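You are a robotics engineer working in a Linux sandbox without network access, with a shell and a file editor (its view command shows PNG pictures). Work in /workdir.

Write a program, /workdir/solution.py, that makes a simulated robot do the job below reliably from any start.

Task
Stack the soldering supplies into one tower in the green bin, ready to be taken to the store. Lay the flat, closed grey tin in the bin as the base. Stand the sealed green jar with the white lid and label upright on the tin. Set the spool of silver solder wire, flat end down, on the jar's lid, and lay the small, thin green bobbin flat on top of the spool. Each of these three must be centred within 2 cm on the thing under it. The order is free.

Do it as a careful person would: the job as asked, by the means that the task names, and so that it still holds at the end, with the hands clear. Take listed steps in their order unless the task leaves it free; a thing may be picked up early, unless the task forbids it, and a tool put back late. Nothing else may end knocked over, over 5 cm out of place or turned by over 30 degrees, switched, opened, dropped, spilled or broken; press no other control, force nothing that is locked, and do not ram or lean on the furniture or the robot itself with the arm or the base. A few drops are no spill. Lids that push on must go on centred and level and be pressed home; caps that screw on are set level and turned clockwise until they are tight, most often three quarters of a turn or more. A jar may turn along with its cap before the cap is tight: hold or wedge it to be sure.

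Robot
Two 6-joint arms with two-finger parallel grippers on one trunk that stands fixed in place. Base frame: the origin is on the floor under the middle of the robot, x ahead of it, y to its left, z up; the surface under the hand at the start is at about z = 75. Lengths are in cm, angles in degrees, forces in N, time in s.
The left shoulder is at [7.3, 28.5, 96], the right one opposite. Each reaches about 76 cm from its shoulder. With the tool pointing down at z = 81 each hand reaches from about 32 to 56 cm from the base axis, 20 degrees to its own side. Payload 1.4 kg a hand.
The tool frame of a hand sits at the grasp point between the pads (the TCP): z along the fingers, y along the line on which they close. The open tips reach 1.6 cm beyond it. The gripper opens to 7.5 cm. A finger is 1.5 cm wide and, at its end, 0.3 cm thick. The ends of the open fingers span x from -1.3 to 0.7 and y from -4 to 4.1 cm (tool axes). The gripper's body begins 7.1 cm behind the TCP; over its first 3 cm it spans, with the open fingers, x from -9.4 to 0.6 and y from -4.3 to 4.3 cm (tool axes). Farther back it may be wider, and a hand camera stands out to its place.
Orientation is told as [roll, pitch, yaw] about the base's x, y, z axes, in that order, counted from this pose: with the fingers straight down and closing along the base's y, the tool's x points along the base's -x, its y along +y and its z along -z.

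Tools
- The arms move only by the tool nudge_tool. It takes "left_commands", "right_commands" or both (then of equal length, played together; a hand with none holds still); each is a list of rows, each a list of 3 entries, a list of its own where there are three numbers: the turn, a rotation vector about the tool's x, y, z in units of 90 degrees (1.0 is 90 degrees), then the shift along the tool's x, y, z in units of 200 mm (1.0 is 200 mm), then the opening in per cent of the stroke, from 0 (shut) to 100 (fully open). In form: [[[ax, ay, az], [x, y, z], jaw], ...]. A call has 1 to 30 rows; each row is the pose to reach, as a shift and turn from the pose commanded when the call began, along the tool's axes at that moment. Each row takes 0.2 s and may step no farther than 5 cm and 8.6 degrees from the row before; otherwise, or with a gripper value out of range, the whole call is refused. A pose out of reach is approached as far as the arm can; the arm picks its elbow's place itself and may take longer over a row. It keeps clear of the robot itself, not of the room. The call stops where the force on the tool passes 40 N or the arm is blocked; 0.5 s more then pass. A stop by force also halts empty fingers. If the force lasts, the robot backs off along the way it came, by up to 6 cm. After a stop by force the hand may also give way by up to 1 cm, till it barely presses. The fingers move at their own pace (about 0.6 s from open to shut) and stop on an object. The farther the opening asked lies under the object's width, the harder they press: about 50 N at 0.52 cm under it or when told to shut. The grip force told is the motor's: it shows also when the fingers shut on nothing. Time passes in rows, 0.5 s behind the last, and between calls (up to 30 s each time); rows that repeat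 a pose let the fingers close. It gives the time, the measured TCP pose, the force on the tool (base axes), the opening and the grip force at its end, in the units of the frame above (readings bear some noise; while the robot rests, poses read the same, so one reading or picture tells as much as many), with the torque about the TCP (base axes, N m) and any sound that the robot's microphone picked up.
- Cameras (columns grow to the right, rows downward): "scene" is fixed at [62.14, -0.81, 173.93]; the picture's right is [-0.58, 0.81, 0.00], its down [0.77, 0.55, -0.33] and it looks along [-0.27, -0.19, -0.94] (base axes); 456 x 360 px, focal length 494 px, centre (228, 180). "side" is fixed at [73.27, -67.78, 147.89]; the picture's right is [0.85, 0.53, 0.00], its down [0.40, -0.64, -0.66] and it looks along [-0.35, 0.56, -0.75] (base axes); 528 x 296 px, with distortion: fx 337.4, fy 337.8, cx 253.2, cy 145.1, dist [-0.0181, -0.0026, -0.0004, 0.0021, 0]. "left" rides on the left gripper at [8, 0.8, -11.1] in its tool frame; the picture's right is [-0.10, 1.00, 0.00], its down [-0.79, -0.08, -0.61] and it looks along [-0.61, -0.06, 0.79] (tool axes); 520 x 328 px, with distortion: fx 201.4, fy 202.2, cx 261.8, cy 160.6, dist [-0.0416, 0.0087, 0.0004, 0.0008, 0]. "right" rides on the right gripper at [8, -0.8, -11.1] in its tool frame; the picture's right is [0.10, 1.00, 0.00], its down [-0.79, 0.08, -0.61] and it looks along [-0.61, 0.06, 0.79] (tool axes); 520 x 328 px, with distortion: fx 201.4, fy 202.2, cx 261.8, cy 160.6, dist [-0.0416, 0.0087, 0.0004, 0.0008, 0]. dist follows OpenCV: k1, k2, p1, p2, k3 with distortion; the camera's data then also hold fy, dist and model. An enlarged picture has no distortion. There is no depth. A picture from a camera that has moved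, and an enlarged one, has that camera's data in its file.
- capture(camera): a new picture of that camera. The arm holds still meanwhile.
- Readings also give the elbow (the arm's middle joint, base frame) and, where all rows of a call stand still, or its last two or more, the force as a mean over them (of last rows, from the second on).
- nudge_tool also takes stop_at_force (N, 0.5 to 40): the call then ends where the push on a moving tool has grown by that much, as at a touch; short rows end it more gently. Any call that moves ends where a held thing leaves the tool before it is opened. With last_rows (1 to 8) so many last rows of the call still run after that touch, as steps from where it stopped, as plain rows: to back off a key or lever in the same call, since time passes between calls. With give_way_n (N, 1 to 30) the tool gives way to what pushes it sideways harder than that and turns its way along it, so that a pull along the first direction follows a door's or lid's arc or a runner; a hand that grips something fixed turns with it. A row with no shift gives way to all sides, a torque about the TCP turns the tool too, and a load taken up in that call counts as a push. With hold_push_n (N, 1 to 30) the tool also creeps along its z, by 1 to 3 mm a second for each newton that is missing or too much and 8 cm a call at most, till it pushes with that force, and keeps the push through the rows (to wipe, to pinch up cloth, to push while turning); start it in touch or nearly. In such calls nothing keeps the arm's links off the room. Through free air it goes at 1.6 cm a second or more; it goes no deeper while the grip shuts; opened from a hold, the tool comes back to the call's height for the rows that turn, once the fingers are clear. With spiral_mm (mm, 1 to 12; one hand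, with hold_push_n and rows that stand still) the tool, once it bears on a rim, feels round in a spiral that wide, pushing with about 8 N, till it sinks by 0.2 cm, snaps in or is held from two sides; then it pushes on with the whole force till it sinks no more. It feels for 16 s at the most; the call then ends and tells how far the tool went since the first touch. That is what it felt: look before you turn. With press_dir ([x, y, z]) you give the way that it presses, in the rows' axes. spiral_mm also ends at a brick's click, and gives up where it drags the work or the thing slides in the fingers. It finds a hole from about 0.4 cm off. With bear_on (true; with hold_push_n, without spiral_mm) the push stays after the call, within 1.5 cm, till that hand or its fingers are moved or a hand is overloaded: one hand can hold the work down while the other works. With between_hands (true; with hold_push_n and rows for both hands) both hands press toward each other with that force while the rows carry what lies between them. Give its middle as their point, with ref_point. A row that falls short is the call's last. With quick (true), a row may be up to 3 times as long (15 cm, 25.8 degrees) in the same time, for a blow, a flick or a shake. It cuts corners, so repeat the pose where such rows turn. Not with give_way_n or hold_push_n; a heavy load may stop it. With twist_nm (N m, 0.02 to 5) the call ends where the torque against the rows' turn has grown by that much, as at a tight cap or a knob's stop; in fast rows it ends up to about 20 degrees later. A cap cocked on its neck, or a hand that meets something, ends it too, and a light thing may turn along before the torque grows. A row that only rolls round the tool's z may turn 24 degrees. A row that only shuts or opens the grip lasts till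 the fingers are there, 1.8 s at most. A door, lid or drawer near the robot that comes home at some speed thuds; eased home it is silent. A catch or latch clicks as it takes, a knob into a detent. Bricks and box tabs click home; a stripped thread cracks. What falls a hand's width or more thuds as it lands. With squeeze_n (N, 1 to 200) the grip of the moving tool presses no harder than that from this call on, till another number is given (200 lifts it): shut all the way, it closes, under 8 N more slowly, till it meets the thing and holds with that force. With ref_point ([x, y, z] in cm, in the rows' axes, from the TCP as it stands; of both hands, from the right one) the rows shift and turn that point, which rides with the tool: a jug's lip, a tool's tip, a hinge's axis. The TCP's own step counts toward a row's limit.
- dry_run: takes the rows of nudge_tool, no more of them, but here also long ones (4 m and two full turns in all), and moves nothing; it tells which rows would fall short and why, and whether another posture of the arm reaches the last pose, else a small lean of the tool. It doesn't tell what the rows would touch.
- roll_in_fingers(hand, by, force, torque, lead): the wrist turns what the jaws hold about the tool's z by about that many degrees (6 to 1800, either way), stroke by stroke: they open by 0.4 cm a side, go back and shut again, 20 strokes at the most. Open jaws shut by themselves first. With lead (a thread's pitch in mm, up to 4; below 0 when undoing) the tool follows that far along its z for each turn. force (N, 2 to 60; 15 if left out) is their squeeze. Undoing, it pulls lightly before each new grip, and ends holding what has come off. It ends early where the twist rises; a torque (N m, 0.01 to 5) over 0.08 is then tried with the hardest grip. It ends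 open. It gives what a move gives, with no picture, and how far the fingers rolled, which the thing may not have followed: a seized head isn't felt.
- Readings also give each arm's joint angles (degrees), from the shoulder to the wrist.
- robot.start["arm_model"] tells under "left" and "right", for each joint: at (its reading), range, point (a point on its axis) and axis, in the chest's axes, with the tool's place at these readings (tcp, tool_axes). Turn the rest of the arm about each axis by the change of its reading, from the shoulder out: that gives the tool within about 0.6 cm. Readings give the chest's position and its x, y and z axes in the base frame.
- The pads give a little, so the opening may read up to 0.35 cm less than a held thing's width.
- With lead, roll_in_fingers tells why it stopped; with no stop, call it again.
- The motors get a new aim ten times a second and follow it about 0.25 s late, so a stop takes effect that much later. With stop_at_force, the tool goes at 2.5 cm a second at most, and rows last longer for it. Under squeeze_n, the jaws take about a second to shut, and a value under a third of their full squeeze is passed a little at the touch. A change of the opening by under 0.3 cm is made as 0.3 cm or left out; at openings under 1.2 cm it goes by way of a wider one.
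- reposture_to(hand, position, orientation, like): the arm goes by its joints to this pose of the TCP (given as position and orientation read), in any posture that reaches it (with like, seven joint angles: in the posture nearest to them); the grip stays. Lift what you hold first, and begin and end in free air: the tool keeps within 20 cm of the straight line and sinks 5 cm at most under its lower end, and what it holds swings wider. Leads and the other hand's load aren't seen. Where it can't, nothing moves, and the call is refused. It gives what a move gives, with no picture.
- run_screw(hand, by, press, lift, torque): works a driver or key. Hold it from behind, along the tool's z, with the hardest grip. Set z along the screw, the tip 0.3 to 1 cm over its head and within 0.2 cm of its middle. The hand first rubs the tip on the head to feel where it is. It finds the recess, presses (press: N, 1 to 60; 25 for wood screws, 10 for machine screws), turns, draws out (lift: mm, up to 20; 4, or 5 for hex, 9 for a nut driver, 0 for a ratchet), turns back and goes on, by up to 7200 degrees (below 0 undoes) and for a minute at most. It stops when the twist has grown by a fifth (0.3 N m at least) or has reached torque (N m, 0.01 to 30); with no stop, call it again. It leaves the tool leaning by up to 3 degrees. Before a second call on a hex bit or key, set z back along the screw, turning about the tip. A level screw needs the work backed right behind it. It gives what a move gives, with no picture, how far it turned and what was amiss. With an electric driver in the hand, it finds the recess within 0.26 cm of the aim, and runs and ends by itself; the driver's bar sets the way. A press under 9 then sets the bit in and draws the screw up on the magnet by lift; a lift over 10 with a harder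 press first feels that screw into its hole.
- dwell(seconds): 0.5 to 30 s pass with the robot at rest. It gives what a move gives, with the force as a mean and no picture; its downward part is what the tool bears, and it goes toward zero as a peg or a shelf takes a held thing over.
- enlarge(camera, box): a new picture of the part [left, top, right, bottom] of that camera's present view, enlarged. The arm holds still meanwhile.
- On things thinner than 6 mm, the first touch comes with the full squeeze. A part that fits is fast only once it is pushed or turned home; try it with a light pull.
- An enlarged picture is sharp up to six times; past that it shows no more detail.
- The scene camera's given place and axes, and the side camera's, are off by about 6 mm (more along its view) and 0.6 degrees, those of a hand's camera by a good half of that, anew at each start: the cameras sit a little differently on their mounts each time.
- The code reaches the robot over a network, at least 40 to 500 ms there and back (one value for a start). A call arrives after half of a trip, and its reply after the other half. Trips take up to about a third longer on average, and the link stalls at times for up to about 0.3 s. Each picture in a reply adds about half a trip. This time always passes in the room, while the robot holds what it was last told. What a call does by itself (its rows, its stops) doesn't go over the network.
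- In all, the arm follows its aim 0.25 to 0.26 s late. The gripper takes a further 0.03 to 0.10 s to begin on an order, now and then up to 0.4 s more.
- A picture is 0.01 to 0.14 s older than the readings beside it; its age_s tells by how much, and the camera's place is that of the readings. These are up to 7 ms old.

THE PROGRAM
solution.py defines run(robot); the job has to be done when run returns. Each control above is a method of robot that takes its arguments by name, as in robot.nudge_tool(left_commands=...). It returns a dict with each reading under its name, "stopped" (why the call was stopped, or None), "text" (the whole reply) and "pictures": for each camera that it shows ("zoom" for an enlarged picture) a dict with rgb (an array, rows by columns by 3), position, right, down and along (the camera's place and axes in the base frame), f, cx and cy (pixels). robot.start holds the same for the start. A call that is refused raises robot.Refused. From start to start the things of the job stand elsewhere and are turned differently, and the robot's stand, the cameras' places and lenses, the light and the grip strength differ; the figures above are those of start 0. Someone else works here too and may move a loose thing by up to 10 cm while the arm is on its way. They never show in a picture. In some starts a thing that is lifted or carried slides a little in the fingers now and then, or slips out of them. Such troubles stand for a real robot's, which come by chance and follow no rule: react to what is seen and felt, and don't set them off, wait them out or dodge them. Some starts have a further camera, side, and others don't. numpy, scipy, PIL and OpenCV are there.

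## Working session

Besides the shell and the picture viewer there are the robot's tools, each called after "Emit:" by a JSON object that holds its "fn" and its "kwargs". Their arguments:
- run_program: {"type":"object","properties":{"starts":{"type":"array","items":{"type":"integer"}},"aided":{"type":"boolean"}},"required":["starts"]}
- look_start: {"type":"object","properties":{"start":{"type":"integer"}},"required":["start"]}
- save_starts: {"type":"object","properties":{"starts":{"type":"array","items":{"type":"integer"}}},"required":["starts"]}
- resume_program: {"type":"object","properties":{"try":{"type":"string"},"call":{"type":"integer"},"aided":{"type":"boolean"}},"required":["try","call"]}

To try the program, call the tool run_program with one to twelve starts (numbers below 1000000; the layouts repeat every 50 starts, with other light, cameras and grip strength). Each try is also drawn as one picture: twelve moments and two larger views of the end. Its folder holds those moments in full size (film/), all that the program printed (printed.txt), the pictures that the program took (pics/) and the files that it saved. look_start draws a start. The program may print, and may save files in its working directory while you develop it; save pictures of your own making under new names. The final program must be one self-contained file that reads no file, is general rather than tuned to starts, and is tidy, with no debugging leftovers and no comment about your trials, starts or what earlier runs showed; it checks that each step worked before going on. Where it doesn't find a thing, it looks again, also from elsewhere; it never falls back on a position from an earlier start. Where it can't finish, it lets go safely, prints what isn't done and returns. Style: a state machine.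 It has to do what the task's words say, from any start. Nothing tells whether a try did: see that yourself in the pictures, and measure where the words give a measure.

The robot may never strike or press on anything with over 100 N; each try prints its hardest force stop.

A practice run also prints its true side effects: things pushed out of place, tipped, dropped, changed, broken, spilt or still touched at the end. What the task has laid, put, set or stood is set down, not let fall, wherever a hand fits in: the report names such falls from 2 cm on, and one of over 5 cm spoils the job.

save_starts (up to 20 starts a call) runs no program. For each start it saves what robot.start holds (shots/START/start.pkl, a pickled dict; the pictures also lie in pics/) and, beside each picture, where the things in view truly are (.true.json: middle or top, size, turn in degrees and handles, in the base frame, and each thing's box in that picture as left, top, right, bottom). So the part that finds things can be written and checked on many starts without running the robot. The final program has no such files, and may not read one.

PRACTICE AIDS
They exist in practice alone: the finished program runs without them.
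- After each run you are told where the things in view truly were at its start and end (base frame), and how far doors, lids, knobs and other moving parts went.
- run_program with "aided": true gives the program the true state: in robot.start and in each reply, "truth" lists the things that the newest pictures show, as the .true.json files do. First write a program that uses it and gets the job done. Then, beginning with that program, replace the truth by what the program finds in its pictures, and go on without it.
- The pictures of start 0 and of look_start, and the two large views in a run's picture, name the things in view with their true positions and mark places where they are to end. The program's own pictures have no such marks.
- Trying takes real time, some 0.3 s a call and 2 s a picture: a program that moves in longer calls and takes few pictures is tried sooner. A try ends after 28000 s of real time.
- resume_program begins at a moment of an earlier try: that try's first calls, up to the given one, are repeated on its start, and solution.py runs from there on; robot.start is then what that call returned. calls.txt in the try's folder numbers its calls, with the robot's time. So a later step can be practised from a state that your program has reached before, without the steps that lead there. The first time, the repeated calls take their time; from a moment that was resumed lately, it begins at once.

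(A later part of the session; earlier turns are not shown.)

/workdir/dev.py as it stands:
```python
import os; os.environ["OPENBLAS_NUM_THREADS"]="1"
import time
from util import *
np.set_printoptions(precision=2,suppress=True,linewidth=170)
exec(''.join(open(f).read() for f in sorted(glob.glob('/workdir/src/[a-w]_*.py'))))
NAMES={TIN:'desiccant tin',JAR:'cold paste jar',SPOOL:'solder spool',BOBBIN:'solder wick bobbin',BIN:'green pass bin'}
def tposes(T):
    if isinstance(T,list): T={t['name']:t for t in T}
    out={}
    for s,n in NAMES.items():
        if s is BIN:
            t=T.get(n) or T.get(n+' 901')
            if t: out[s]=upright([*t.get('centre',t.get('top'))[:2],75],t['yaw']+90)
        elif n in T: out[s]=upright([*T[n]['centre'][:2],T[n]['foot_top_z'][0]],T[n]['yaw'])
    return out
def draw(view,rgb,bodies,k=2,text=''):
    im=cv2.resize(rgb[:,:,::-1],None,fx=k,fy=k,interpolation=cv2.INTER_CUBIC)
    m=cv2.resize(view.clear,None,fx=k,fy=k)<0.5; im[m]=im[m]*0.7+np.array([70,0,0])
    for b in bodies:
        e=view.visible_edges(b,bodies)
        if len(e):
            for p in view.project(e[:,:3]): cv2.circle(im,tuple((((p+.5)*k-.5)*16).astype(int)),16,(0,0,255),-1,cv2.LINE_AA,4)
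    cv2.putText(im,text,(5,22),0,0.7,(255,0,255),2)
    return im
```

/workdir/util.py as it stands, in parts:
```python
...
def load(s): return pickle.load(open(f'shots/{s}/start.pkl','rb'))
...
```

View /workdir/pics/b.png

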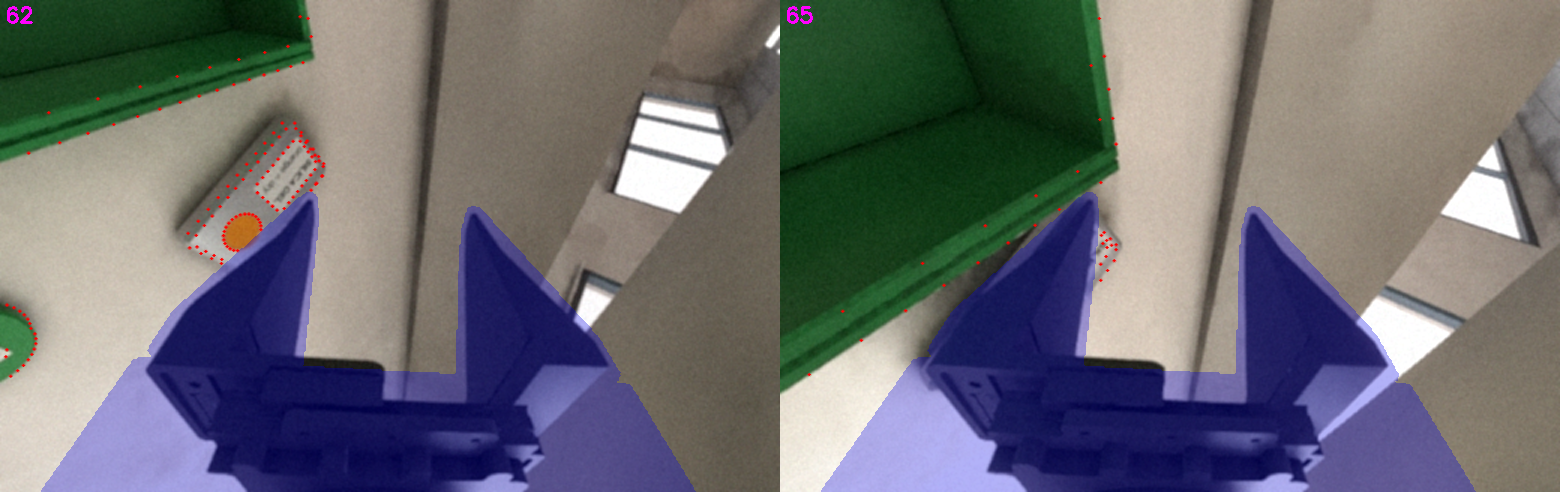

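View /workdir/pics/a.png

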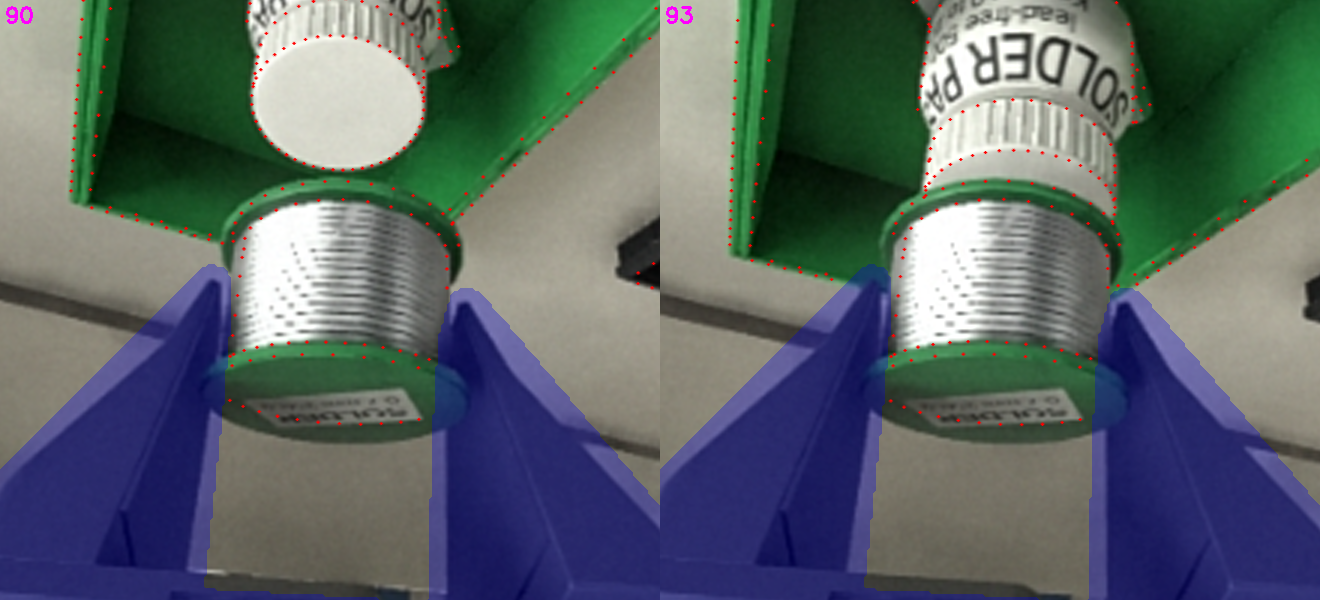

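```bash
cd /workdir && cat src/c_vision.py
```

```text
# ---------------------------------------------------------------------------
# Vision
# ---------------------------------------------------------------------------


class Body:
    """A shape at a pose, as it is known or as a picture shows it."""

    def __init__(self, shape, pose, doubt=1.0):
        self.shape, self.pose = shape, pose
        self.doubt = doubt  # how far off its place may be
        self.shown = 0.0  # share of its edges that nothing else hides
        self.match = 0.0  # share of those that the picture confirms
        self.weight, self.pull = np.zeros((6, 6)), np.zeros(6)  # what these tell of a small motion of it

    @property
    def place(self):
        return self.pose[:3, 3]

    @property
    def middle(self):
        return self.place + self.pose[:3, 2] * self.shape.height / 2

    @property
    def confirmed(self):
        return self.match > 0.55 and self.shown * self.match > 0.17

    def hides(self, eye, points):
        eye, points = local(self.pose, eye), local(self.pose, points)
        hidden = np.zeros(len(points), bool)
        for solid in self.shape.solids:
            hidden |= solid.hides(eye, points)
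        return hidden


class Stencil:
    """How a shape's top looks from straight above, as kernels for each yaw."""

    def __init__(self, shape):
        self.cell, self.roam, yaw_step = shape.search
        self.reach = int((shape.radius + shape.anchor + 1.0) / self.cell)
        self.yaws = np.arange(0.0, max(shape.period, 1), yaw_step)
        span = np.arange(-self.reach, self.reach + 1) * self.cell
        offsets = grid(span, span, [0]).reshape(len(span), len(span), 3)
        rim = shape.edges(np.array([0.1, 0.0, 500.0]))
        rim = rim[rim[:, 2] > shape.height - 0.3]
        areas, lines = [], np.zeros((3, len(self.yaws), len(span), len(span)), np.float32)
        for k, turn in enumerate(upright([0, 0, 0], self.yaws)[:, :3, :3]):
            x, y, _ = np.moveaxis(offsets @ turn, -1, 0)
            self.names, wheres, self.leasts = zip(*shape.pattern(x + shape.anchor, y))
            areas.append([where / where.sum() for where in wheres])
            cells = ((rim[:, :3] - [shape.anchor, 0, 0]) @ turn.T / self.cell + self.reach).round().astype(int)
            tx, ty, _ = turn @ rim[:, 3:6].T
            for kernel, values in zip(lines[:, k], (ty * ty - tx * tx, -2 * tx * ty, 1.0)):
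                np.add.at(kernel, (cells[:, 0], cells[:, 1]), values / len(rim))
        self.areas, self.lines = np.array(areas, np.float32).swapaxes(0, 1), lines

    @staticmethod
    @functools.cache
    def of(shape):
        return Stencil(shape)

    def score(self, total, features, grain, known):
        agree = total(grain[0], self.lines[0]) + total(grain[1], self.lines[1])
        score = 0.15 + 0.85 * ramp(agree / np.maximum(total(known, self.lines[2]), 0.6), 0, 0.9)
        for feature, area, least in zip(features, self.areas, self.leasts):
            share = total(feature, area) / np.maximum(total(known, area), 0.5)
            score = score * np.maximum(least + (1 - least) * share, 0)
        return score


class View:
    """One picture with its camera and its colour features."""

    def __init__(self, picture, tint=None):
        self.pose = frame(*(np.asarray(picture[k], float) for k in ("right", "down", "along", "position")))
        self.pose[:3, :3] = Rotation.from_matrix(self.pose[:3, :3]).as_matrix()
        self.focal = np.array([picture["f"], picture.get("fy", picture["f"])])
        self.centre = np.array([picture["cx"], picture["cy"]]) - 0.5
        self.lens = picture.get("dist", np.zeros(5))
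        rgb = cv2.GaussianBlur(np.asarray(picture["rgb"], np.float32), (0, 0), 0.6)
        self.size = np.array(rgb.shape[1::-1])
        neutral = rgb[::3, ::3].reshape(-1, 3)
        neutral = np.vstack([neutral[neutral.min(1) > 0.65 * neutral.max(1)], [[160, 160, 160]]])
        level = max(np.percentile(neutral.mean(1), 80), 110.0)
        if tint is None:
            tint = np.median(neutral[neutral.mean(1) > 0.75 * min(level, 200)], axis=0)
        self.tint = tint / tint.mean()
        self.rgb = (rgb / (self.tint * level)).astype(np.float32)
        self.clear = np.ones(rgb.shape[:2], np.float32)
        self.features = self.colour_features()

    def colour_features(self):
        r, g, b = cv2.split(self.rgb)
        grey = (r + g + b) / 3
        green = ramp((g - np.maximum(r, 0.5 * (r + b))) / (g + 0.1), 0.1, 0.26) * ramp(g - b, -0.01, 0.02)
        orange = ramp((r - b) / (r + 0.05), 0.3, 0.5) * ramp((r - g) / (r + 0.05), 0.08, 0.18) * ramp(r, 0.35, 0.5)
        plain = 1 - ramp(np.ptp(self.rgb, axis=2) / (grey + 0.1), 0.22, 0.4)
        slope = np.hypot(cv2.Sobel(grey, -1, 1, 0), cv2.Sobel(grey, -1, 0, 1)) / (8 * (grey + 0.2))
        busy = ramp(cv2.GaussianBlur(slope, (0, 0), 1.0), 0.012, 0.035)
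        pale = plain * ramp(grey, 0.25, 0.42)
        return {"green": green, "not green": 1 - green, "orange": orange, "pale": pale, "grey": grey,
                "white": plain * ramp(grey, 0.55, 0.8), "busy": busy, "smooth": 1 - busy,
                "marked": np.maximum(busy * pale, green), "dark": (1 - green) * (1 - ramp(grey, 0.3, 0.5)),
                "yellow": ramp((np.minimum(r, g) - b) / (r + 0.1), 0.25, 0.45) * (1 - green)}

    @property
    def eye(self):
        return self.pose[:3, 3]

    def project(self, points):
        p = local(self.pose, points)
        depth = np.maximum(p[..., 2], 0.45 * np.hypot(p[..., 0], p[..., 1]) + 1e-6)
        x, y = p[..., 0] / depth, p[..., 1] / depth
        k1, k2, p1, p2, k3 = self.lens
        r = x * x + y * y
        gain = 1 + r * (k1 + r * (k2 + r * k3))
        bent = [x * gain + 2 * p1 * x * y + p2 * (r + 2 * x * x), y * gain + p1 * (r + 2 * y * y) + 2 * p2 * x * y]
        return np.stack(bent, -1) * self.focal + self.centre

    def sample(self, image, pixels, border=cv2.BORDER_CONSTANT):
        table = pixels.astype(np.float32).reshape(len(pixels), -1, 2)
        values = cv2.remap(image, table, None, cv2.INTER_LINEAR, borderMode=border)
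        return values.reshape(pixels.shape[:-1] + image.shape[2:])

    def sees(self, points):
        pixels = self.project(points)
        inside = ((pixels > 3) & (pixels < self.size - 4)).all(-1)
        return inside & (self.sample(self.clear, pixels) > 0.99)

    def scale_at(self, point):
        """Pixels per cm."""
        return self.focal[0] / max(local(self.pose, point)[2], 5.0)

    def blank(self, hull, margin):
        """Marks the picture of a convex part of the robot as telling nothing."""
        outline = cv2.convexHull(self.project(hull).round().astype(np.int32))
        cv2.fillConvexPoly(self.clear, outline, 0)
        cv2.polylines(self.clear, [outline], True, 0, 2 * margin + 1)

    # -- searching ------------------------------------------------------------

    def top_view(self, points, names):
        """The named features, the grain of the edges and what is known at all, at points of a level plane."""
        pixels = self.project(points)
        known = cv2.erode(self.sample(self.clear, pixels), np.ones((3, 3)))
        grey = self.sample(self.features["grey"], pixels, cv2.BORDER_REPLICATE)
        grey = cv2.GaussianBlur(np.log(grey + 0.2), (0, 0), 0.7)
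        dx, dy = cv2.Sobel(grey, -1, 0, 1), cv2.Sobel(grey, -1, 1, 0)
        power = dx * dx + dy * dy + 0.08 ** 2
        grain = [known * (dx * dx - dy * dy) / power, known * 2 * dx * dy / power]
        return [known * self.sample(self.features[name], pixels) for name in names], grain, known

    def candidates(self, shape, foot_z, low, high, count):
        """Likely (score, pose) of a shape that stands at a height between two corners, the best first."""
        stencil = Stencil.of(shape)
        cell, reach, roam = stencil.cell, stencil.reach, stencil.roam
        border = reach + roam
        rim = border * cell + shape.anchor
        xs, ys = (np.arange(a - rim, b + rim + cell, cell) for a, b in zip(low, high))
        points = grid(xs, ys, [foot_z + shape.height]).reshape(len(xs), len(ys), 3)
        images = self.top_view(points, stencil.names)

        def any_yaw(image, kernels):
            return cv2.filter2D(image, -1, kernels.mean(0))[border:-border, border:-border]

        def each_yaw(image, kernels):
            patch = image[i:i + 2 * border + 1, j:j + 2 * border + 1]
            windows = np.lib.stride_tricks.sliding_window_view(patch, kernels.shape[1:])
            return np.tensordot(windows, kernels, ((2, 3), (1, 2)))

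        rough = stencil.score(any_yaw, *images).astype(np.float32)
        least = max(0.01, 0.25 * rough.max())
        found = []
        for _ in range(2 * count):
            i, j = np.unravel_index(rough.argmax(), rough.shape)
            if rough[i, j] < least:
                break
            cv2.circle(rough, (int(j), int(i)), roam + 3, 0, -1)
            fine = stencil.score(each_yaw, *images)
            for _ in range(2 if shape is BIN else 1):
                a, b, k = np.unravel_index(fine.argmax(), fine.shape)
                yaw = stencil.yaws[k]
                origin = points[i + reach + a, j + reach + b] - shape.anchor * heading(yaw) - shape.height * UP
                found.append((fine[a, b, k], upright(origin, yaw)))
                fine[:, :, abs(wrap(stencil.yaws - yaw, 180)) < 40] = 0
        found.sort(key=lambda item: -item[0])
        return [item for item in found[:count] if item[0] > max(0.04, 0.4 * found[0][0])]

    def colour_match(self, body):
        """How well the colours on a body's top fit its pattern (0 to 1)."""
        shape = body.shape
        span = np.arange(-shape.radius - 1, shape.radius + 1, 0.8 * shape.search[0])
        points = grid(span, span, [shape.height])
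        score = 1.0
        for name, where, least in shape.pattern(points[:, 0], points[:, 1]):
            spots = carry(body.pose, points[where])
            spots = spots[self.sees(spots)]
            if least <= 0:
                share = self.sample(self.features[name], self.project(spots)).mean() if len(spots) else 0.7
                score *= max(least + (1 - least) * share, 0)
        return score

    # -- fitting --------------------------------------------------------------

    def visible_edges(self, body, others):
        edges = body.shape.edges(local(body.pose, self.eye))
        turn = body.pose[:3, :3].T
        edges = np.column_stack([carry(body.pose, edges[:, :3]), edges[:, 3:6] @ turn,
                                 edges[:, 6:9] @ turn, edges[:, 9]])
        edges = edges[~body.hides(self.eye, edges[:, :3])]
        seen = self.sees(edges[:, :3]) if len(edges) else np.zeros(0, bool)
        for other in others:
            if other.shape is not body.shape:
                seen &= ~other.hides(self.eye, edges[:, :3])
        body.shown = seen.sum() / max(len(seen), 1)
        return edges[seen]

    def find_edges(self, edges, gate):
        """Looks across each edge: (offset in pixels, trust, pixels per cm of shift along each base axis)."""
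        points, kind = edges[:, :3], edges[:, 9:10]
        pixels = self.project(points)
        slopes = np.stack([self.project(points + 0.01 * axis) - pixels for axis in np.eye(3)], -1) / 0.01
        along = unit(np.einsum("nij,nj->ni", slopes, edges[:, 3:6]))
        across = along[:, ::-1] * [1, -1]
        across *= np.where(np.einsum("ni,nij,nj->n", across, slopes, edges[:, 6:9]) < 0, -1, 1)[:, None]
        half = int(min(2.5 * gate, 40)) + 5
        steps = np.arange(-half, half + 1)
        track = pixels[:, None] + steps[:, None] * across[:, None]

        def profile(image):
            return sum(self.sample(image, track + k * along[:, None], cv2.BORDER_REPLICATE) for k in (-1.2, 0, 1.2)) / 3

        rgb, green, orange = profile(self.rgb), profile(self.features["green"]), profile(self.features["orange"])
        change = (rgb[:, 2:] - rgb[:, :-2]) / (rgb.mean((1, 2), keepdims=True) + 0.2)
        size = np.linalg.norm(change, axis=2)
        before, peak, after = size[:, :-2], size[:, 1:-1], size[:, 2:]
        darkens = change[:, 1:-1].sum(2) < 0
        fitting = np.select(
            [kind == GREEN, kind == GREENER, kind == ORANGE, kind == BRIGHTER, kind == DARKER],
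            [green[:, :-4] * (1 - 0.6 * green[:, 4:]), green[:, :-4] * (1 - green[:, 4:]),
             orange[:, :-4] * (1 - 0.9 * orange[:, 4:]), np.where(darkens, 1.0, 0.5) * (1 - green[:, :-4]),
             np.where(darkens, 0.0, 1.0)], 0.7)
        trust = fitting * ramp(peak, 0.015, 0.06) * (0.6 + 0.4 * ramp(peak, 0.06, 0.4))
        trust *= (peak >= before) & (peak > after) & (self.sample(self.clear, track[:, 2:-2]) > 0.99)
        offset = steps[2:-2] + 0.5 * (after - before) / np.maximum(2 * peak - before - after, 1e-6)
        pick = np.arange(len(points)), (trust * np.exp(-0.5 * (steps[2:-2] / (gate + 0.5)) ** 2)).argmax(1)
        return np.clip(offset[pick], -half, half), trust[pick], np.einsum("ni,nij->nj", across, slopes)

    def rough_turn(self, bodies, pivot, most):
        """The twist about a pivot that brings the camera roughly into line with the bodies' coloured edges."""
        edges = np.vstack([np.zeros((0, 10))] + [self.visible_edges(body, bodies)[::2] for body in bodies])
        turns = grid(*[np.linspace(-most, most, 13)] * 3)
        back = Rotation.from_rotvec(turns, degrees=True).as_matrix()
        score = -2.0 * dot(turns, turns) / most ** 2
        for kind, name in ((GREEN, "green"), (GREENER, "green"), (ORANGE, "orange"), (DARKER, "dark")):
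            some = edges[edges[:, 9] == kind]
            if len(some):
                inner, outer = (self.project((some[:, :3] + way * some[:, 6:9] - pivot) @ back + pivot) for way in (-0.7, 0.7))
                step = self.sample(self.features[name], inner) - self.sample(self.features[name], outer)
                score += (step * self.sample(self.clear, inner) * self.sample(self.clear, outer)).sum(1)
        return np.r_[0, 0, 0, np.radians(turns[score.argmax()])]

    def fit(self, shape, pose, doubt, others=(), slack=0.5, hinge=None):
        """The shape, moved from a pose within a doubt (three cm, three degrees) onto the picture's edges.

        It turns about the given hinge, or else about the middle of its foot.
        """
        body = Body(shape, pose)
        prior = 1 / (np.asarray(doubt) * TWIST_UNITS) ** 2
        moved = np.zeros(6)
        for slack in slack * 0.65 ** np.arange(8):
            edges = self.visible_edges(body, others)
            if len(edges) < 12:
                body.match = 0.0
                break
            scale = self.scale_at(edges[:, :3].mean(0))
            gate = max(slack * scale, 0.9 + 0.04 * scale)
            offset, trust, slope = self.find_edges(edges, gate)
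            pivot = body.place if hinge is None else hinge
            slopes = np.hstack([slope, np.cross(edges[:, :3] - pivot, slope)])
            miss = offset
            for widen in (2.0, 1.3, 1.0):
                weighted = slopes.T * trust / (gate + miss ** 2 / (widen ** 2 * gate)) ** 2
                step = np.linalg.solve(weighted @ slopes + np.diag(prior), weighted @ offset - prior * moved)
                miss = offset - slopes @ step
            moved += step
            body.pose = nudged(step, pivot) @ body.pose
            body.match = np.mean((abs(miss) < 1.4 * gate) * ramp(trust, 0.05, 0.25))
            independent = min(0.5, 25 / len(edges))
            body.weight, body.pull = independent * weighted @ slopes, independent * weighted @ miss
        return body
```

```bash
cd /workdir && cat src/b_shapes.py; python3 mk_held.py 12; grep -h TIN runs/00[3-6]_start*/printed.txt | head -20
```

```text
# ---------------------------------------------------------------------------
# Shapes of the things (each in its own frame, origin in the middle of its foot)
# ---------------------------------------------------------------------------


class Box:
    def __init__(self, low, high):
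        self.middle = (np.array(low, float) + high) / 2
        self.half = (np.array(high, float) - low) / 2

    def distance(self, points):
        d = np.abs(points - self.middle) - self.half
        x, y, z = d[..., 0], d[..., 1], d[..., 2]
        outside = np.sqrt(np.maximum(x, 0) ** 2 + np.maximum(y, 0) ** 2 + np.maximum(z, 0) ** 2)
        return outside + np.minimum(np.maximum(np.maximum(x, y), z), 0)

    def hides(self, eye, points):
        way = points - eye + 1e-9
        a = (self.middle - self.half + 0.04 - eye) / way
        b = (self.middle + self.half - 0.04 - eye) / way
        enter, leave = np.minimum(a, b).max(1), np.maximum(a, b).min(1)
        return np.maximum(enter, 0) < np.minimum(leave, 1)


class Cylinder:
    def __init__(self, radius, low, high):
        self.radius, self.low, self.high = radius, low, high

    def distance(self, points):
        r = np.hypot(points[..., 0], points[..., 1]) - self.radius
        z = np.maximum(self.low - points[..., 2], points[..., 2] - self.high)
        return np.hypot(np.maximum(r, 0), np.maximum(z, 0)) + np.minimum(np.maximum(r, z), 0)

    def hides(self, eye, points):
        way = points - eye + 1e-9
        a, b = (way[:, :2] ** 2).sum(1), way[:, :2] @ eye[:2]
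        root = np.sqrt(np.maximum(b * b - a * (eye[:2] @ eye[:2] - (self.radius - 0.04) ** 2), 0))
        ends = (np.array([[self.low + 0.04], [self.high - 0.04]]) - eye[2]) / way[:, 2]
        enter = np.maximum((-b - root) / a, ends.min(0))
        leave = np.minimum((-b + root) / a, ends.max(0))
        return np.maximum(enter, 0) < np.minimum(leave, 1)


# What the picture shows on the inner side of an edge.
GREEN, GREENER, ORANGE, BRIGHTER, DARKER, ANY = range(6)


def edge_rows(points, along, outward, kind):
    """Edge samples as rows of [point, direction of the edge, way to its outer side, kind]."""
    columns = np.broadcast_arrays(points, along, np.asarray(outward, float))
    return np.column_stack([*columns, np.full(len(points), kind)])


def line(a, b, outward, kind, count):
    a, b = np.array(a, float), np.array(b, float)
    part = (np.arange(count)[:, None] + 0.8) / (count + 0.6)
    return edge_rows(a + part * (b - a), unit(b - a), outward, kind)


def circle(radius, z, kind, count, outward=None, x=0.0):
    yaws = np.arange(count) * 360.0 / count
    spokes = heading(yaws)
    outward = spokes if outward is None else outward
    return edge_rows(radius * spokes + [x, 0, z], heading(yaws + 90), outward, kind)


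def rectangle(half_x, half_y, z, kind, spacing, spread=1.0, rise=0.0, x=0.0):
    sides = []
    for s in (-1, 1):
        sides.append(line([x + s * half_x, -half_y, z], [x + s * half_x, half_y, z],
                          [s * spread, 0, rise], kind, round(2 * half_y / spacing)))
        sides.append(line([x - half_x, s * half_y, z], [x + half_x, s * half_y, z],
                          [0, s * spread, rise], kind, round(2 * half_x / spacing)))
    return np.vstack(sides)


def flanks(eye, radius, low, high, kind, count):
    """The two lines at which an upright cylinder turns out of sight."""
    bearing = np.degrees(np.arctan2(eye[1], eye[0]))
    aside = np.degrees(np.arccos(min(1.0, radius / np.hypot(eye[0], eye[1]))))
    spokes = heading(np.array([bearing - aside, bearing + aside]))
    return np.vstack([line(radius * s + low * UP, radius * s + high * UP, s, kind, count) for s in spokes])


def drum(radius, height):
    """Small spheres round both rims of a cylinder."""
    ring = (radius - 0.35) * heading(np.arange(0.0, 360, 36))
    return np.vstack([np.column_stack([ring + z * UP, np.full(10, 0.45)]) for z in (0.45, height - 0.45)])


class Shape:
    """Sizes: `width` between the jaws, `radius` over all, `period` of the looks in yaw."""

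    anchor = 0.0  # how far along x the middle of its plainest mark lies
    search = (0.25, 3, 8)  # cell (cm), cells tried round a rough find, step in yaw
    tip = 0.0  # height of the fingertips over its foot when it is gripped
    weight = 0.3  # N

    def edge_on(self, eye):
        """Whether its top is seen at so low an angle that glare hides its colours."""
        return eye[2] - self.height < 0.33 * np.hypot(eye[0], eye[1])

    def turn_to(self, pose, other):
        """The least turn in yaw that makes it look at one pose as it does at the other."""
        return wrap(yaw_of(other) - yaw_of(pose), self.period) if self.period else 0.0


class Tin(Shape):
    name, height, width, radius, period, anchor = "tin", 1.4, 5.5, 5.7, 360, 2.6
    solids = [Box([-5, -2.75, 0.28], [5, 2.75, 1.12]), Box([-4.72, -2.47, 0], [4.72, 2.47, 1.4])]
    spheres = grid([-4.4, -2.2, 0, 2.2, 4.4], [-2.15, 0, 2.15], [0.7], [0.7])
    outline = np.vstack([circle(1.3, 1.4, ORANGE, 28, x=2.6),
                         rectangle(2.25, 1.5, 1.4, BRIGHTER, 0.6, x=-2.2),
                         rectangle(4.72, 2.47, 1.4, ANY, 0.7),
                         rectangle(5.0, 2.75, 1.12, ANY, 0.9)])
    profile = np.vstack([rectangle(5 - inset, 2.75 - inset, z, ANY, 0.7)
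                         for inset, z in ((0.28, 0), (0, 0.28), (0, 1.12), (0.28, 1.4))]
                        + [circle(1.3, 1.4, ANY, 12, x=2.6)])

    def edges(self, eye):
        return self.profile if self.edge_on(eye) else self.outline

    def pattern(self, x, y):
        """How the top looks from above: (feature, where it shows, how little it may count)."""
        dot = np.hypot(x - 2.6, y)
        top = (abs(x) < 4.7) & (abs(y) < 2.4)
        return [("orange", dot < 1.1, 0.0), ("pale", top & (dot > 1.7) & (dot < 2.6), -0.6),
                ("busy", (abs(x + 2.2) < 2.0) & (abs(y) < 1.2), 0.5), ("pale", top & (x < 0), 0.3)]


class Jar(Shape):
    name, height, width, radius, period, tip, weight = "jar", 6.3, 6.2, 3.1, 0, 1.7, 5.4
    spheres = drum(3.1, 6.3)
    solids = [Cylinder(3.1, 0.2, 4.0), Cylinder(2.6, 0, 6.3)]
    outline = np.vstack([circle(2.6, 6.3, BRIGHTER, 48), circle(2.6, 4.8, BRIGHTER, 36, -UP),
                         circle(3.1, 0.75, GREEN, 24, UP), circle(2.92, 0.0, GREEN, 36, -UP)])

    def edges(self, eye):
        return np.vstack([self.outline, flanks(eye, 3.1, 0.3, 3.9, ANY, 8), flanks(eye, 2.6, 4.8, 6.3, ANY, 3)])

    def pattern(self, x, y):
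        r = np.hypot(x, y)
        return [("white", r < 2.3, -1.0), ("smooth", r < 1.7, 0.0), ("marked", (r > 2.7) & (r < 3.7), 0.3)]


class Reel(Shape):
    """A green disc with a white label in its middle."""

    period = 180

    def pattern(self, x, y):
        r = np.hypot(x, y)
        off_label = np.maximum(abs(x) - self.label[0], abs(y) - self.label[1])
        return [("green", (r < self.radius - 0.1) & (off_label > 0.2), -0.5), ("not green", off_label < -0.1, -0.2),
                ("not green", abs(r - self.radius - 0.5) < 0.25, 0.6)]


class Spool(Reel):
    name, height, width, radius, label, tip, weight = "spool", 4.0, 5.8, 2.93, (1.8, 1.0), 1.2, 2.7
    spheres = drum(2.93, 4.0)
    solids = [Cylinder(2.93, 0, 0.26), Cylinder(2.63, 0, 4.0), Cylinder(2.93, 3.74, 4.0)]
    side = np.vstack([circle(2.93, 3.74, GREEN, 48, -UP), circle(2.63, 0.26, GREEN, 30, UP),
                      circle(2.93, 0.0, GREEN, 36, -UP)])
    top = np.vstack([circle(2.93, 4.0, GREEN, 48), rectangle(1.8, 1.0, 4.0, GREEN, 0.45, -1.0)])

    def edges(self, eye):
        top = circle(2.93, 4.0, ANY, 30) if self.edge_on(eye) else far_rim_only(self.top, eye, 4.0, 2.9)
        return np.vstack([top, self.side, flanks(eye, 2.63, 0.26, 3.74, ANY, 6)])


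class Bobbin(Reel):
    name, height, width, radius, label = "bobbin", 0.9, 4.3, 2.15, (1.2, 0.9)
    spheres = drum(2.15, 0.9)
    solids = [Cylinder(2.15, 0, 0.9)]
    side = circle(2.15, 0.0, GREEN, 48, -UP)
    top = np.vstack([circle(2.15, 0.9, GREEN, 48), rectangle(1.2, 0.9, 0.9, GREEN, 0.35, -1.0)])

    def edges(self, eye):
        top = circle(2.15, 0.9, ANY, 30) if self.edge_on(eye) else far_rim_only(self.top, eye, 0.9, 2.1)
        return np.vstack([top, self.side])


def far_rim_only(edges, eye, z, radius):
    """Leaves out the near part of a top rim, where green meets green."""
    on_rim = (abs(edges[:, 2] - z) < 0.01) & (np.hypot(edges[:, 0], edges[:, 1]) > radius)
    return edges[~(on_rim & facing(edges, eye))]


def facing(edges, eye):
    return ((eye - edges[:, :3]) * edges[:, 6:9]).sum(1) > 0


class Bin(Shape):
    name, height, width, radius, period = "bin", 6.0, 0.8, 12.7, 180
    floor, inner, search, tip = 0.4, np.array([9.6, 7.1]), (0.5, 10, 5), 3.9
    spheres = grid(np.linspace(-9, 9, 8), np.linspace(-6.9, 6.9, 7), [1.0], [1.0])
    solids = [Box([-10, -7.5, 0], [-9.6, 7.5, 6]), Box([9.6, -7.5, 0], [10, 7.5, 6]),
              Box([-10, -7.5, 0], [10, -7.1, 6]), Box([-10, 7.1, 0], [10, 7.5, 6]),
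              Box([-10, -7.9, 5.3], [10, -7.1, 5.8]), Box([-10, 7.1, 5.3], [10, 7.9, 5.8])]
    rim = np.vstack([line([s * 10, -7.5, 6], [s * 10, 7.5, 6], [s, 0, 0], GREENER, 22) for s in (-1, 1)]
                    + [line([-10, s * 7.9, 5.8], [10, s * 7.9, 5.8], [0, s, 0], GREENER, 28) for s in (-1, 1)])
    outline = np.vstack([rectangle(10, 7.5, 0, GREENER, 0.9, 0.0, -1.0), rectangle(9.6, 7.1, 6, ANY, 1.2)])

    def edges(self, eye):
        rim = self.rim.copy()
        behind_wall = (rim[:, 2] < 6) & (eye[2] - 6 < 0.5 * abs(eye[1] - rim[:, 1]))
        rim[behind_wall, 1:3] *= [7.5 / 7.9, 6 / 5.8]
        return np.vstack([rim[~facing(rim, eye)], self.outline])

    def pattern(self, x, y):
        out = np.maximum(abs(x) - 10, abs(y) - 7.9)
        return [("green", (out < -0.2) & (out > -1.2), -1.0), ("green", out < 0, 0.3),
                ("not green", (out > 0.2) & (out < 1.0), 0.35)]


class Tray(Shape):
    """The black tray of transformers, which is only to be kept clear of."""

    name, height, radius, period, search = "tray", 2.5, 16.2, 180, (0.8, 8, 6)
    solids = [Box([-13.4, -9, 0], [13.4, 9, 2.5]), Box([-8, -4, 0], [8, 4, 5.0])]
    outline = rectangle(13.2, 9.0, 2.5, DARKER, 1.2)

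    def edges(self, eye):
        return self.outline

    def pattern(self, x, y):
        out = np.maximum(abs(x) - 13.2, abs(y) - 9)
        return [("dark", (out < -0.4) & (out > -3), -1.0), ("pale", (out > 0.4) & (out < 1.6), 0.1),
                ("yellow", (abs(x) < 6) & (abs(y) < 3), 0.05)]


class Fingers(Shape):
    """The open fingers as their own camera sees them, in the tool's frame."""

    solids = []
    backs = np.array([[0.62, 4.15, 0.3], [0.62, 4.28, -0.4], [0.62, 4.52, -1.5], [0.62, 4.9, -2.42],
                      [0.62, 5.38, -3.46], [0.62, 5.77, -4.4]])
    pads = np.array([[-0.62, 3.75, 1.39], [-1.69, 3.75, 0.33], [-2.4, 3.75, -0.36], [-3.62, 3.75, -1.9]])
    ends = np.array([[0.55, 3.75, 1.6], [-0.45, 3.75, 1.55]])

    def edges(self, eye):
        return np.vstack([line(a * [1, side, 1], b * [1, side, 1], [0, side * outward, 0], DARKER, 6)
                          for chain, outward in ((self.backs, 1), (self.pads, -1), (self.ends, -1))
                          for a, b in zip(chain, chain[1:]) for side in (-1, 1)])


TIN, JAR, SPOOL, BOBBIN, BIN, TRAY, FINGERS = Tin(), Jar(), Spool(), Bobbin(), Bin(), Tray(), Fingers()
TOWER = [TIN, JAR, SPOOL, BOBBIN]
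runs/012_start21 126 127 10
runs/012_start35 210 211 12
runs/012_start31 67 68 0
```

```bash
cd /workdir && python3 - <<'E'
import pickle
H=pickle.load(open('held.pkl','rb'))
print([(i,h['d'],h['n'],h['shape']) for i,h in enumerate(H) if h['d'].startswith('012') and h['shape']=='spool'],len(H))
E
python3 t_held.py; grep -rh "TIN" runs/00*/printed.txt | head -20
```

```text
[(70, '012_start21', 90, 'spool'), (71, '012_start21', 93, 'spool'), (82, '012_start35', 155, 'spool'), (83, '012_start35', 158, 'spool')] 86
tin 18 match [0.84 0.88 0.92] false [] recover cm [0.09 0.65 1.  ] deg [ 0.3  9.1 11.3] worst [65, 0, 44]
jar 22 match [0.89 0.89 0.93] false [(75, 0.3, 5)] recover cm [0.03 0.16 0.69] deg [0.2 2.6 7. ] worst [74, 43, 53]
spool 32 match [0.84 0.86 0.92] false [(15, 0.5, 1), (70, 0.9, 4)] recover cm [0.16 0.55 0.99] deg [ 0.8  6.6 13.2] worst [12, 26, 14]
bobbin 14 match [0.88 0.92 0.98] false [] recover cm [0.18 0.45 0.94] deg [ 0.7  4.  17.6] worst [62, 85, 31]
   TIN [66.9, -7.7, 75.7] 76.0 0
   TIN [66.0, -8.3, 75.7] 71.0 0
   TIN [65.6, -8.4, 75.7] 70.0 0
   TIN [65.6, -8.4, 75.7] 70.0 0
   TIN [65.9, -8.3, 75.7] 71.0 0
   TIN [65.9, -8.3, 75.7] 71.0 0
   TIN [65.9, -8.3, 75.7] 71.0 0
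   TIN [65.9, -8.3, 75.7] 70.0 0
   TIN [65.8, -8.3, 75.7] 71.0 0
   TIN [65.8, -8.3, 75.7] 71.0 0
   TIN [66.9, -7.7, 75.7] 76.0 0
   TIN [66.8, -7.7, 75.7] 75.0 0
   TIN [65.9, -8.0, 75.7] 80.0 0
   TIN [65.5, -8.1, 75.7] 80.0 0
   TIN [66.3, -7.8, 75.7] 80.0 0
   TIN [66.3, -7.8, 75.7] 80.0 0
   TIN [66.2, -7.8, 75.7] 80.0 0
   TIN [64.8, -7.7, 75.7] 72.0 0
   TIN [62.8, -6.9, 75.7] 61.0 0
   TIN [62.7, -6.9, 75.7] 61.0 0
```

```bash
cd /workdir && python3 t_held.py 70 15 82 12 26 75
```

```text
(no output)
```

View /workdir/pics/a.png

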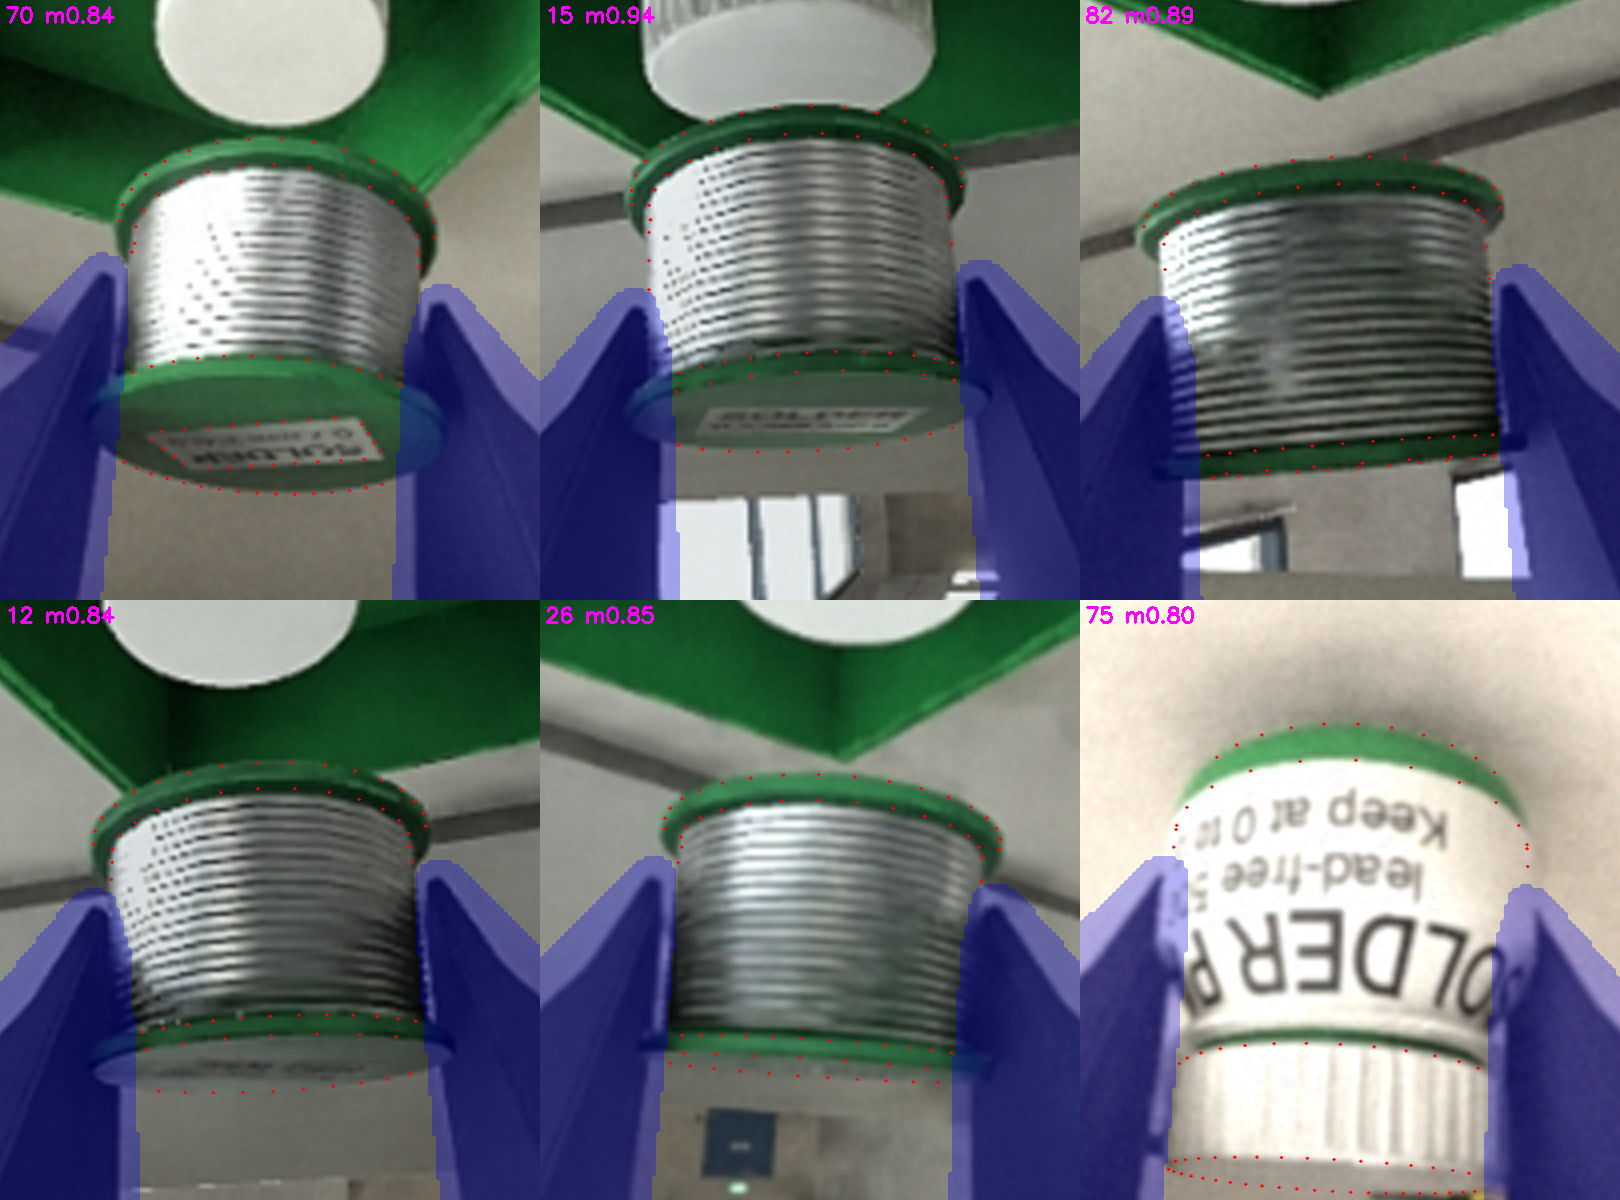

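```bash
cd /workdir && sed -n '/bin: slide/,/cost 13.4/p' runs/012_start35/printed.txt | head -36 | cut -c1-330 | grep -v look; python3 - <<'E'
import pickle
log,_=pickle.load(open('runs/012_start35/log.pkl','rb'))
for i,(k,kw,o) in enumerate(log):
    if k=='nudge_tool' and 'reach' in o['text']: print(i,len(kw.get('right_commands',kw.get('left_commands'))),o['right_joint angles'],o['text'][-420:],[k for k in o if k not in('truth',)])
print([(j) for j in log[0][2]['arm_model']['right']['range']])
for i in (60,61,63,64): print(log[i][2].get('right_joint angles'))
E
```

```text
right hand, bin: slide it along the bench
[choose -> APPROACH] t=53 cpu=7 cost 9.5 take [71. -8. 80.  4. 56.  0.] leave [ 56. -11.  80.   4.  56.   0.]
  #32 r to(1) [67.2 -9.  86.4  3.7 56.   0. ] err [0.  0.1 0.1] 0.2 lead [ 0.3 -0.3 -0.4] [ 0.1 -0.4 -0.7]
  #34 r to(1) [70.7 -7.7 84.4  3.9 56.   0. ] err [ 0.1 -0.1  0.1] 0.3 lead [-0.1 -0.2 -0.7] [ 0.1  0.8 -0.2]
  #35 r to(1) [70.7 -7.7 83.1  3.9 56.   0. ] err [0.1 0.  0.6] 0.1 lead [-0.1 -0.2 -1.3] [ 0.   0.8 -0.2]
  #37 r to(1) [70.8 -7.7 82.7  4.1 56.   0. ] err [ 0.  -0.1 -0.1] 0.4 lead [-0.2 -0.1 -1.2] [-0.4  0.9 -0.2]
  #38 r to(1) [70.8 -7.7 80.9  4.1 56.   0. ] err [-0.1 -0.  -0.3] 0.6 lead [-0.1 -0.1 -0.9] [-0.4  0.2 -0.2]
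  #39 r to(1) [70.8 -7.7 80.3  4.1 56.   0. ] err [0.1 0.  0.2] 0.3 lead [-0.2 -0.2 -1.1] [-0.4  0.5 -0. ]
  #40 jaws 0.0 -> 0.76 F45.9 z80.42
  #41 r to(1) [69.4 -7.9 80.4  4.  56.5 -0. ] err [0.7 0.  0.1] 1.4 lead [-0.8 -0.2 -1.1] [-0.8  2.   0.1]
  #42 r to(1) [60.4 -9.7 80.4  4.  56.5 -0. ] err [ 0.2 -0.1 -0. ] 0.9 lead [-1.1 -0.1 -1.1] [-1.2  2.5  0.7]
  #43 r to(1) [ 55.9 -10.6  80.4   4.   56.5  -0. ] err [ 0.1  0.1 -0.1] 0.4 lead [-1.2 -0.2 -1. ] [-1.4  2.5  1. ]
   TEXT ght hand out of reach, approached as far as the arm can: row 1 (row 1: the arm can't take that pose from this posture; short by 0.0 cm and 3.0 degrees) / right joints allow a turn about the tool's z of: [100.0, -130.0] / chest position: [-0.0, -0.01, 96.0] / chest axes: [[1.0, 0.0, 0.0], [0.0, 1.0, 0.0], [0.0, 0.0, 1.0]]
  #44 jaws 3.0 -> 2.96 F0.1 z80.36
  #45 r to(1) [ 56.1 -10.6  84.    3.5  56.5   0.2] err [-0.3  0.1 -0.2] 2.7 lead [0.5 0.4 1. ] [-1.   1.7  1.1]
  #46 r to(1) [ 55.  -11.   87.4   3.7  30.    0. ] err [-0.4 -0.2 -0.1] 2.9 lead [ 0.4  0.1 -0.4] [-1.2  3.1  0.7]
[check -> CHOOSE] t=83 cpu=8
right hand, tin: push it to where it can be gripped
[choose -> APPROACH] t=83 cpu=14 cost 18.1 take [ 72. -26.  77. -62.   0.  52.] leave [ 69. -23.  77. -62.   0.  52.]
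  #48 r to(2) [ 67.9 -25.8  86.9 -61.9   0.   52. ] err [-0.5 -0.3  0.3] 3.2 lead [ 0.7  0.1 -0.5] [-0.9  2.7  0.8]
  #50 r to(1) [ 71.8 -25.5  80.  -62.2   0.   52. ] err [-0.3 -0.3  0.5] 3.5 lead [ 0.2  0.4 -1.2] [-1.6  3.7  1. ]
  #51 r to(1) [ 71.8 -25.5  78.7 -62.2   0.   52. ] err [ 0.4 -0.2  0.6] 0.5 lead [-0.1  0.6 -1.7] [-1.8  3.7  1.5]
  #53 jaws 0.0 -> 0.00 F1.5 z78.77
  #54 r to(1) [ 71.8 -25.3  78.3 -62.2   0.   52. ] err [-0.2  0.  -0.7] 0.8 lead [ 0.1  0.5 -0.5] [-1.6  2.5  1.3]
  #55 r to(1) [ 71.8 -25.3  77.2 -62.2   0.   52. ] err [0.1 0.1 0.5] 0.6 lead [-0.   0.4 -1. ] [-1.3  2.9  1.4]
  #56 r to(1) [ 71.8 -25.3  76.6 -62.2   0.   52. ] err [ 0.  -0.   0.1] 0.1 lead [-0.   0.4 -1.1] [-1.4  3.   1.3]
  #57 r to(1) [ 68.8 -22.1  76.7 -62.1  -0.   52.1] err [ 0.8 -0.9 -0.4] 1.9 lead [-0.8  1.3 -0.8] [-0.8  4.5  2.3]
  #58 r to(1) [ 69.6 -23.1  80.4 -61.6   2.   53.1] err [-0.5 -0.1 -0.1] 2.7 lead [0.2 0.4 0.5] [-1.2  2.5  1.5]
  #59 r to(1) [ 62.3 -23.6  84.9 -61.9   0.   36.4] err [-0.4 -0.2 -0. ] 3.1 lead [0.7 0.3 0.9] [-1.9  1.7  1.3]
[check -> CHOOSE] t=110 cpu=15 tin[ 70.7 -18.8  75. ]
44 1 [27.2, 40.7, 0.0, 109.2, -26.0, 111.8, 14.3] .1
right_joint angles: [27.2, 40.7, 0.0, 109.2, -26.0, 111.8, 14.3]
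right_elbow: [23.1, -21.2, 116.0]
right hand out of reach, approached as far as the arm can: row 1 (row 1: the arm can't take that pose from this posture; short by 0.0 cm and 3.0 degrees)
right joints allow a turn about the tool's z of: [100.0, -130.0]
chest position: [-0.0, -0.01, 96.0]
chest axes: [[1.0, 0.0, 0.0], [0.0, 1.0, 0.0], [0.0, 0.0, 1.0]] ['stopped', 'text', 't', 'left_position', 'left_orientation', 'left_wrist_force', 'left_mean force', 'left_moment', 'left_width', 'left_finger_force', 'left_joint angles', 'left_elbow', 'right_position', 'right_orientation', 'right_wrist_force', 'right_mean force', 'right_moment', 'right_width', 'right_finger_force', 'right_joint angles', 'right_elbow', 'right hand out of reach, approached as far as the arm can', "right joints allow a turn about the tool's z of", 'chest position', 'chest axes', 'pictures']
[[-148.0, 173.0], [-88.0, 118.0], [0.0, 0.0], [2.0, 175.0], [-88.0, 88.0], [2.0, 178.0], [-118.0, 118.0]]
None
[13.5, 50.9, 0.0, 79.2, -4.5, 107.3, 103.1]
[13.7, 68.1, 0.0, 61.0, -4.4, 108.0, 103.4]
[13.7, 71.5, 0.0, 54.8, -1.7, 107.8, 102.0]
```

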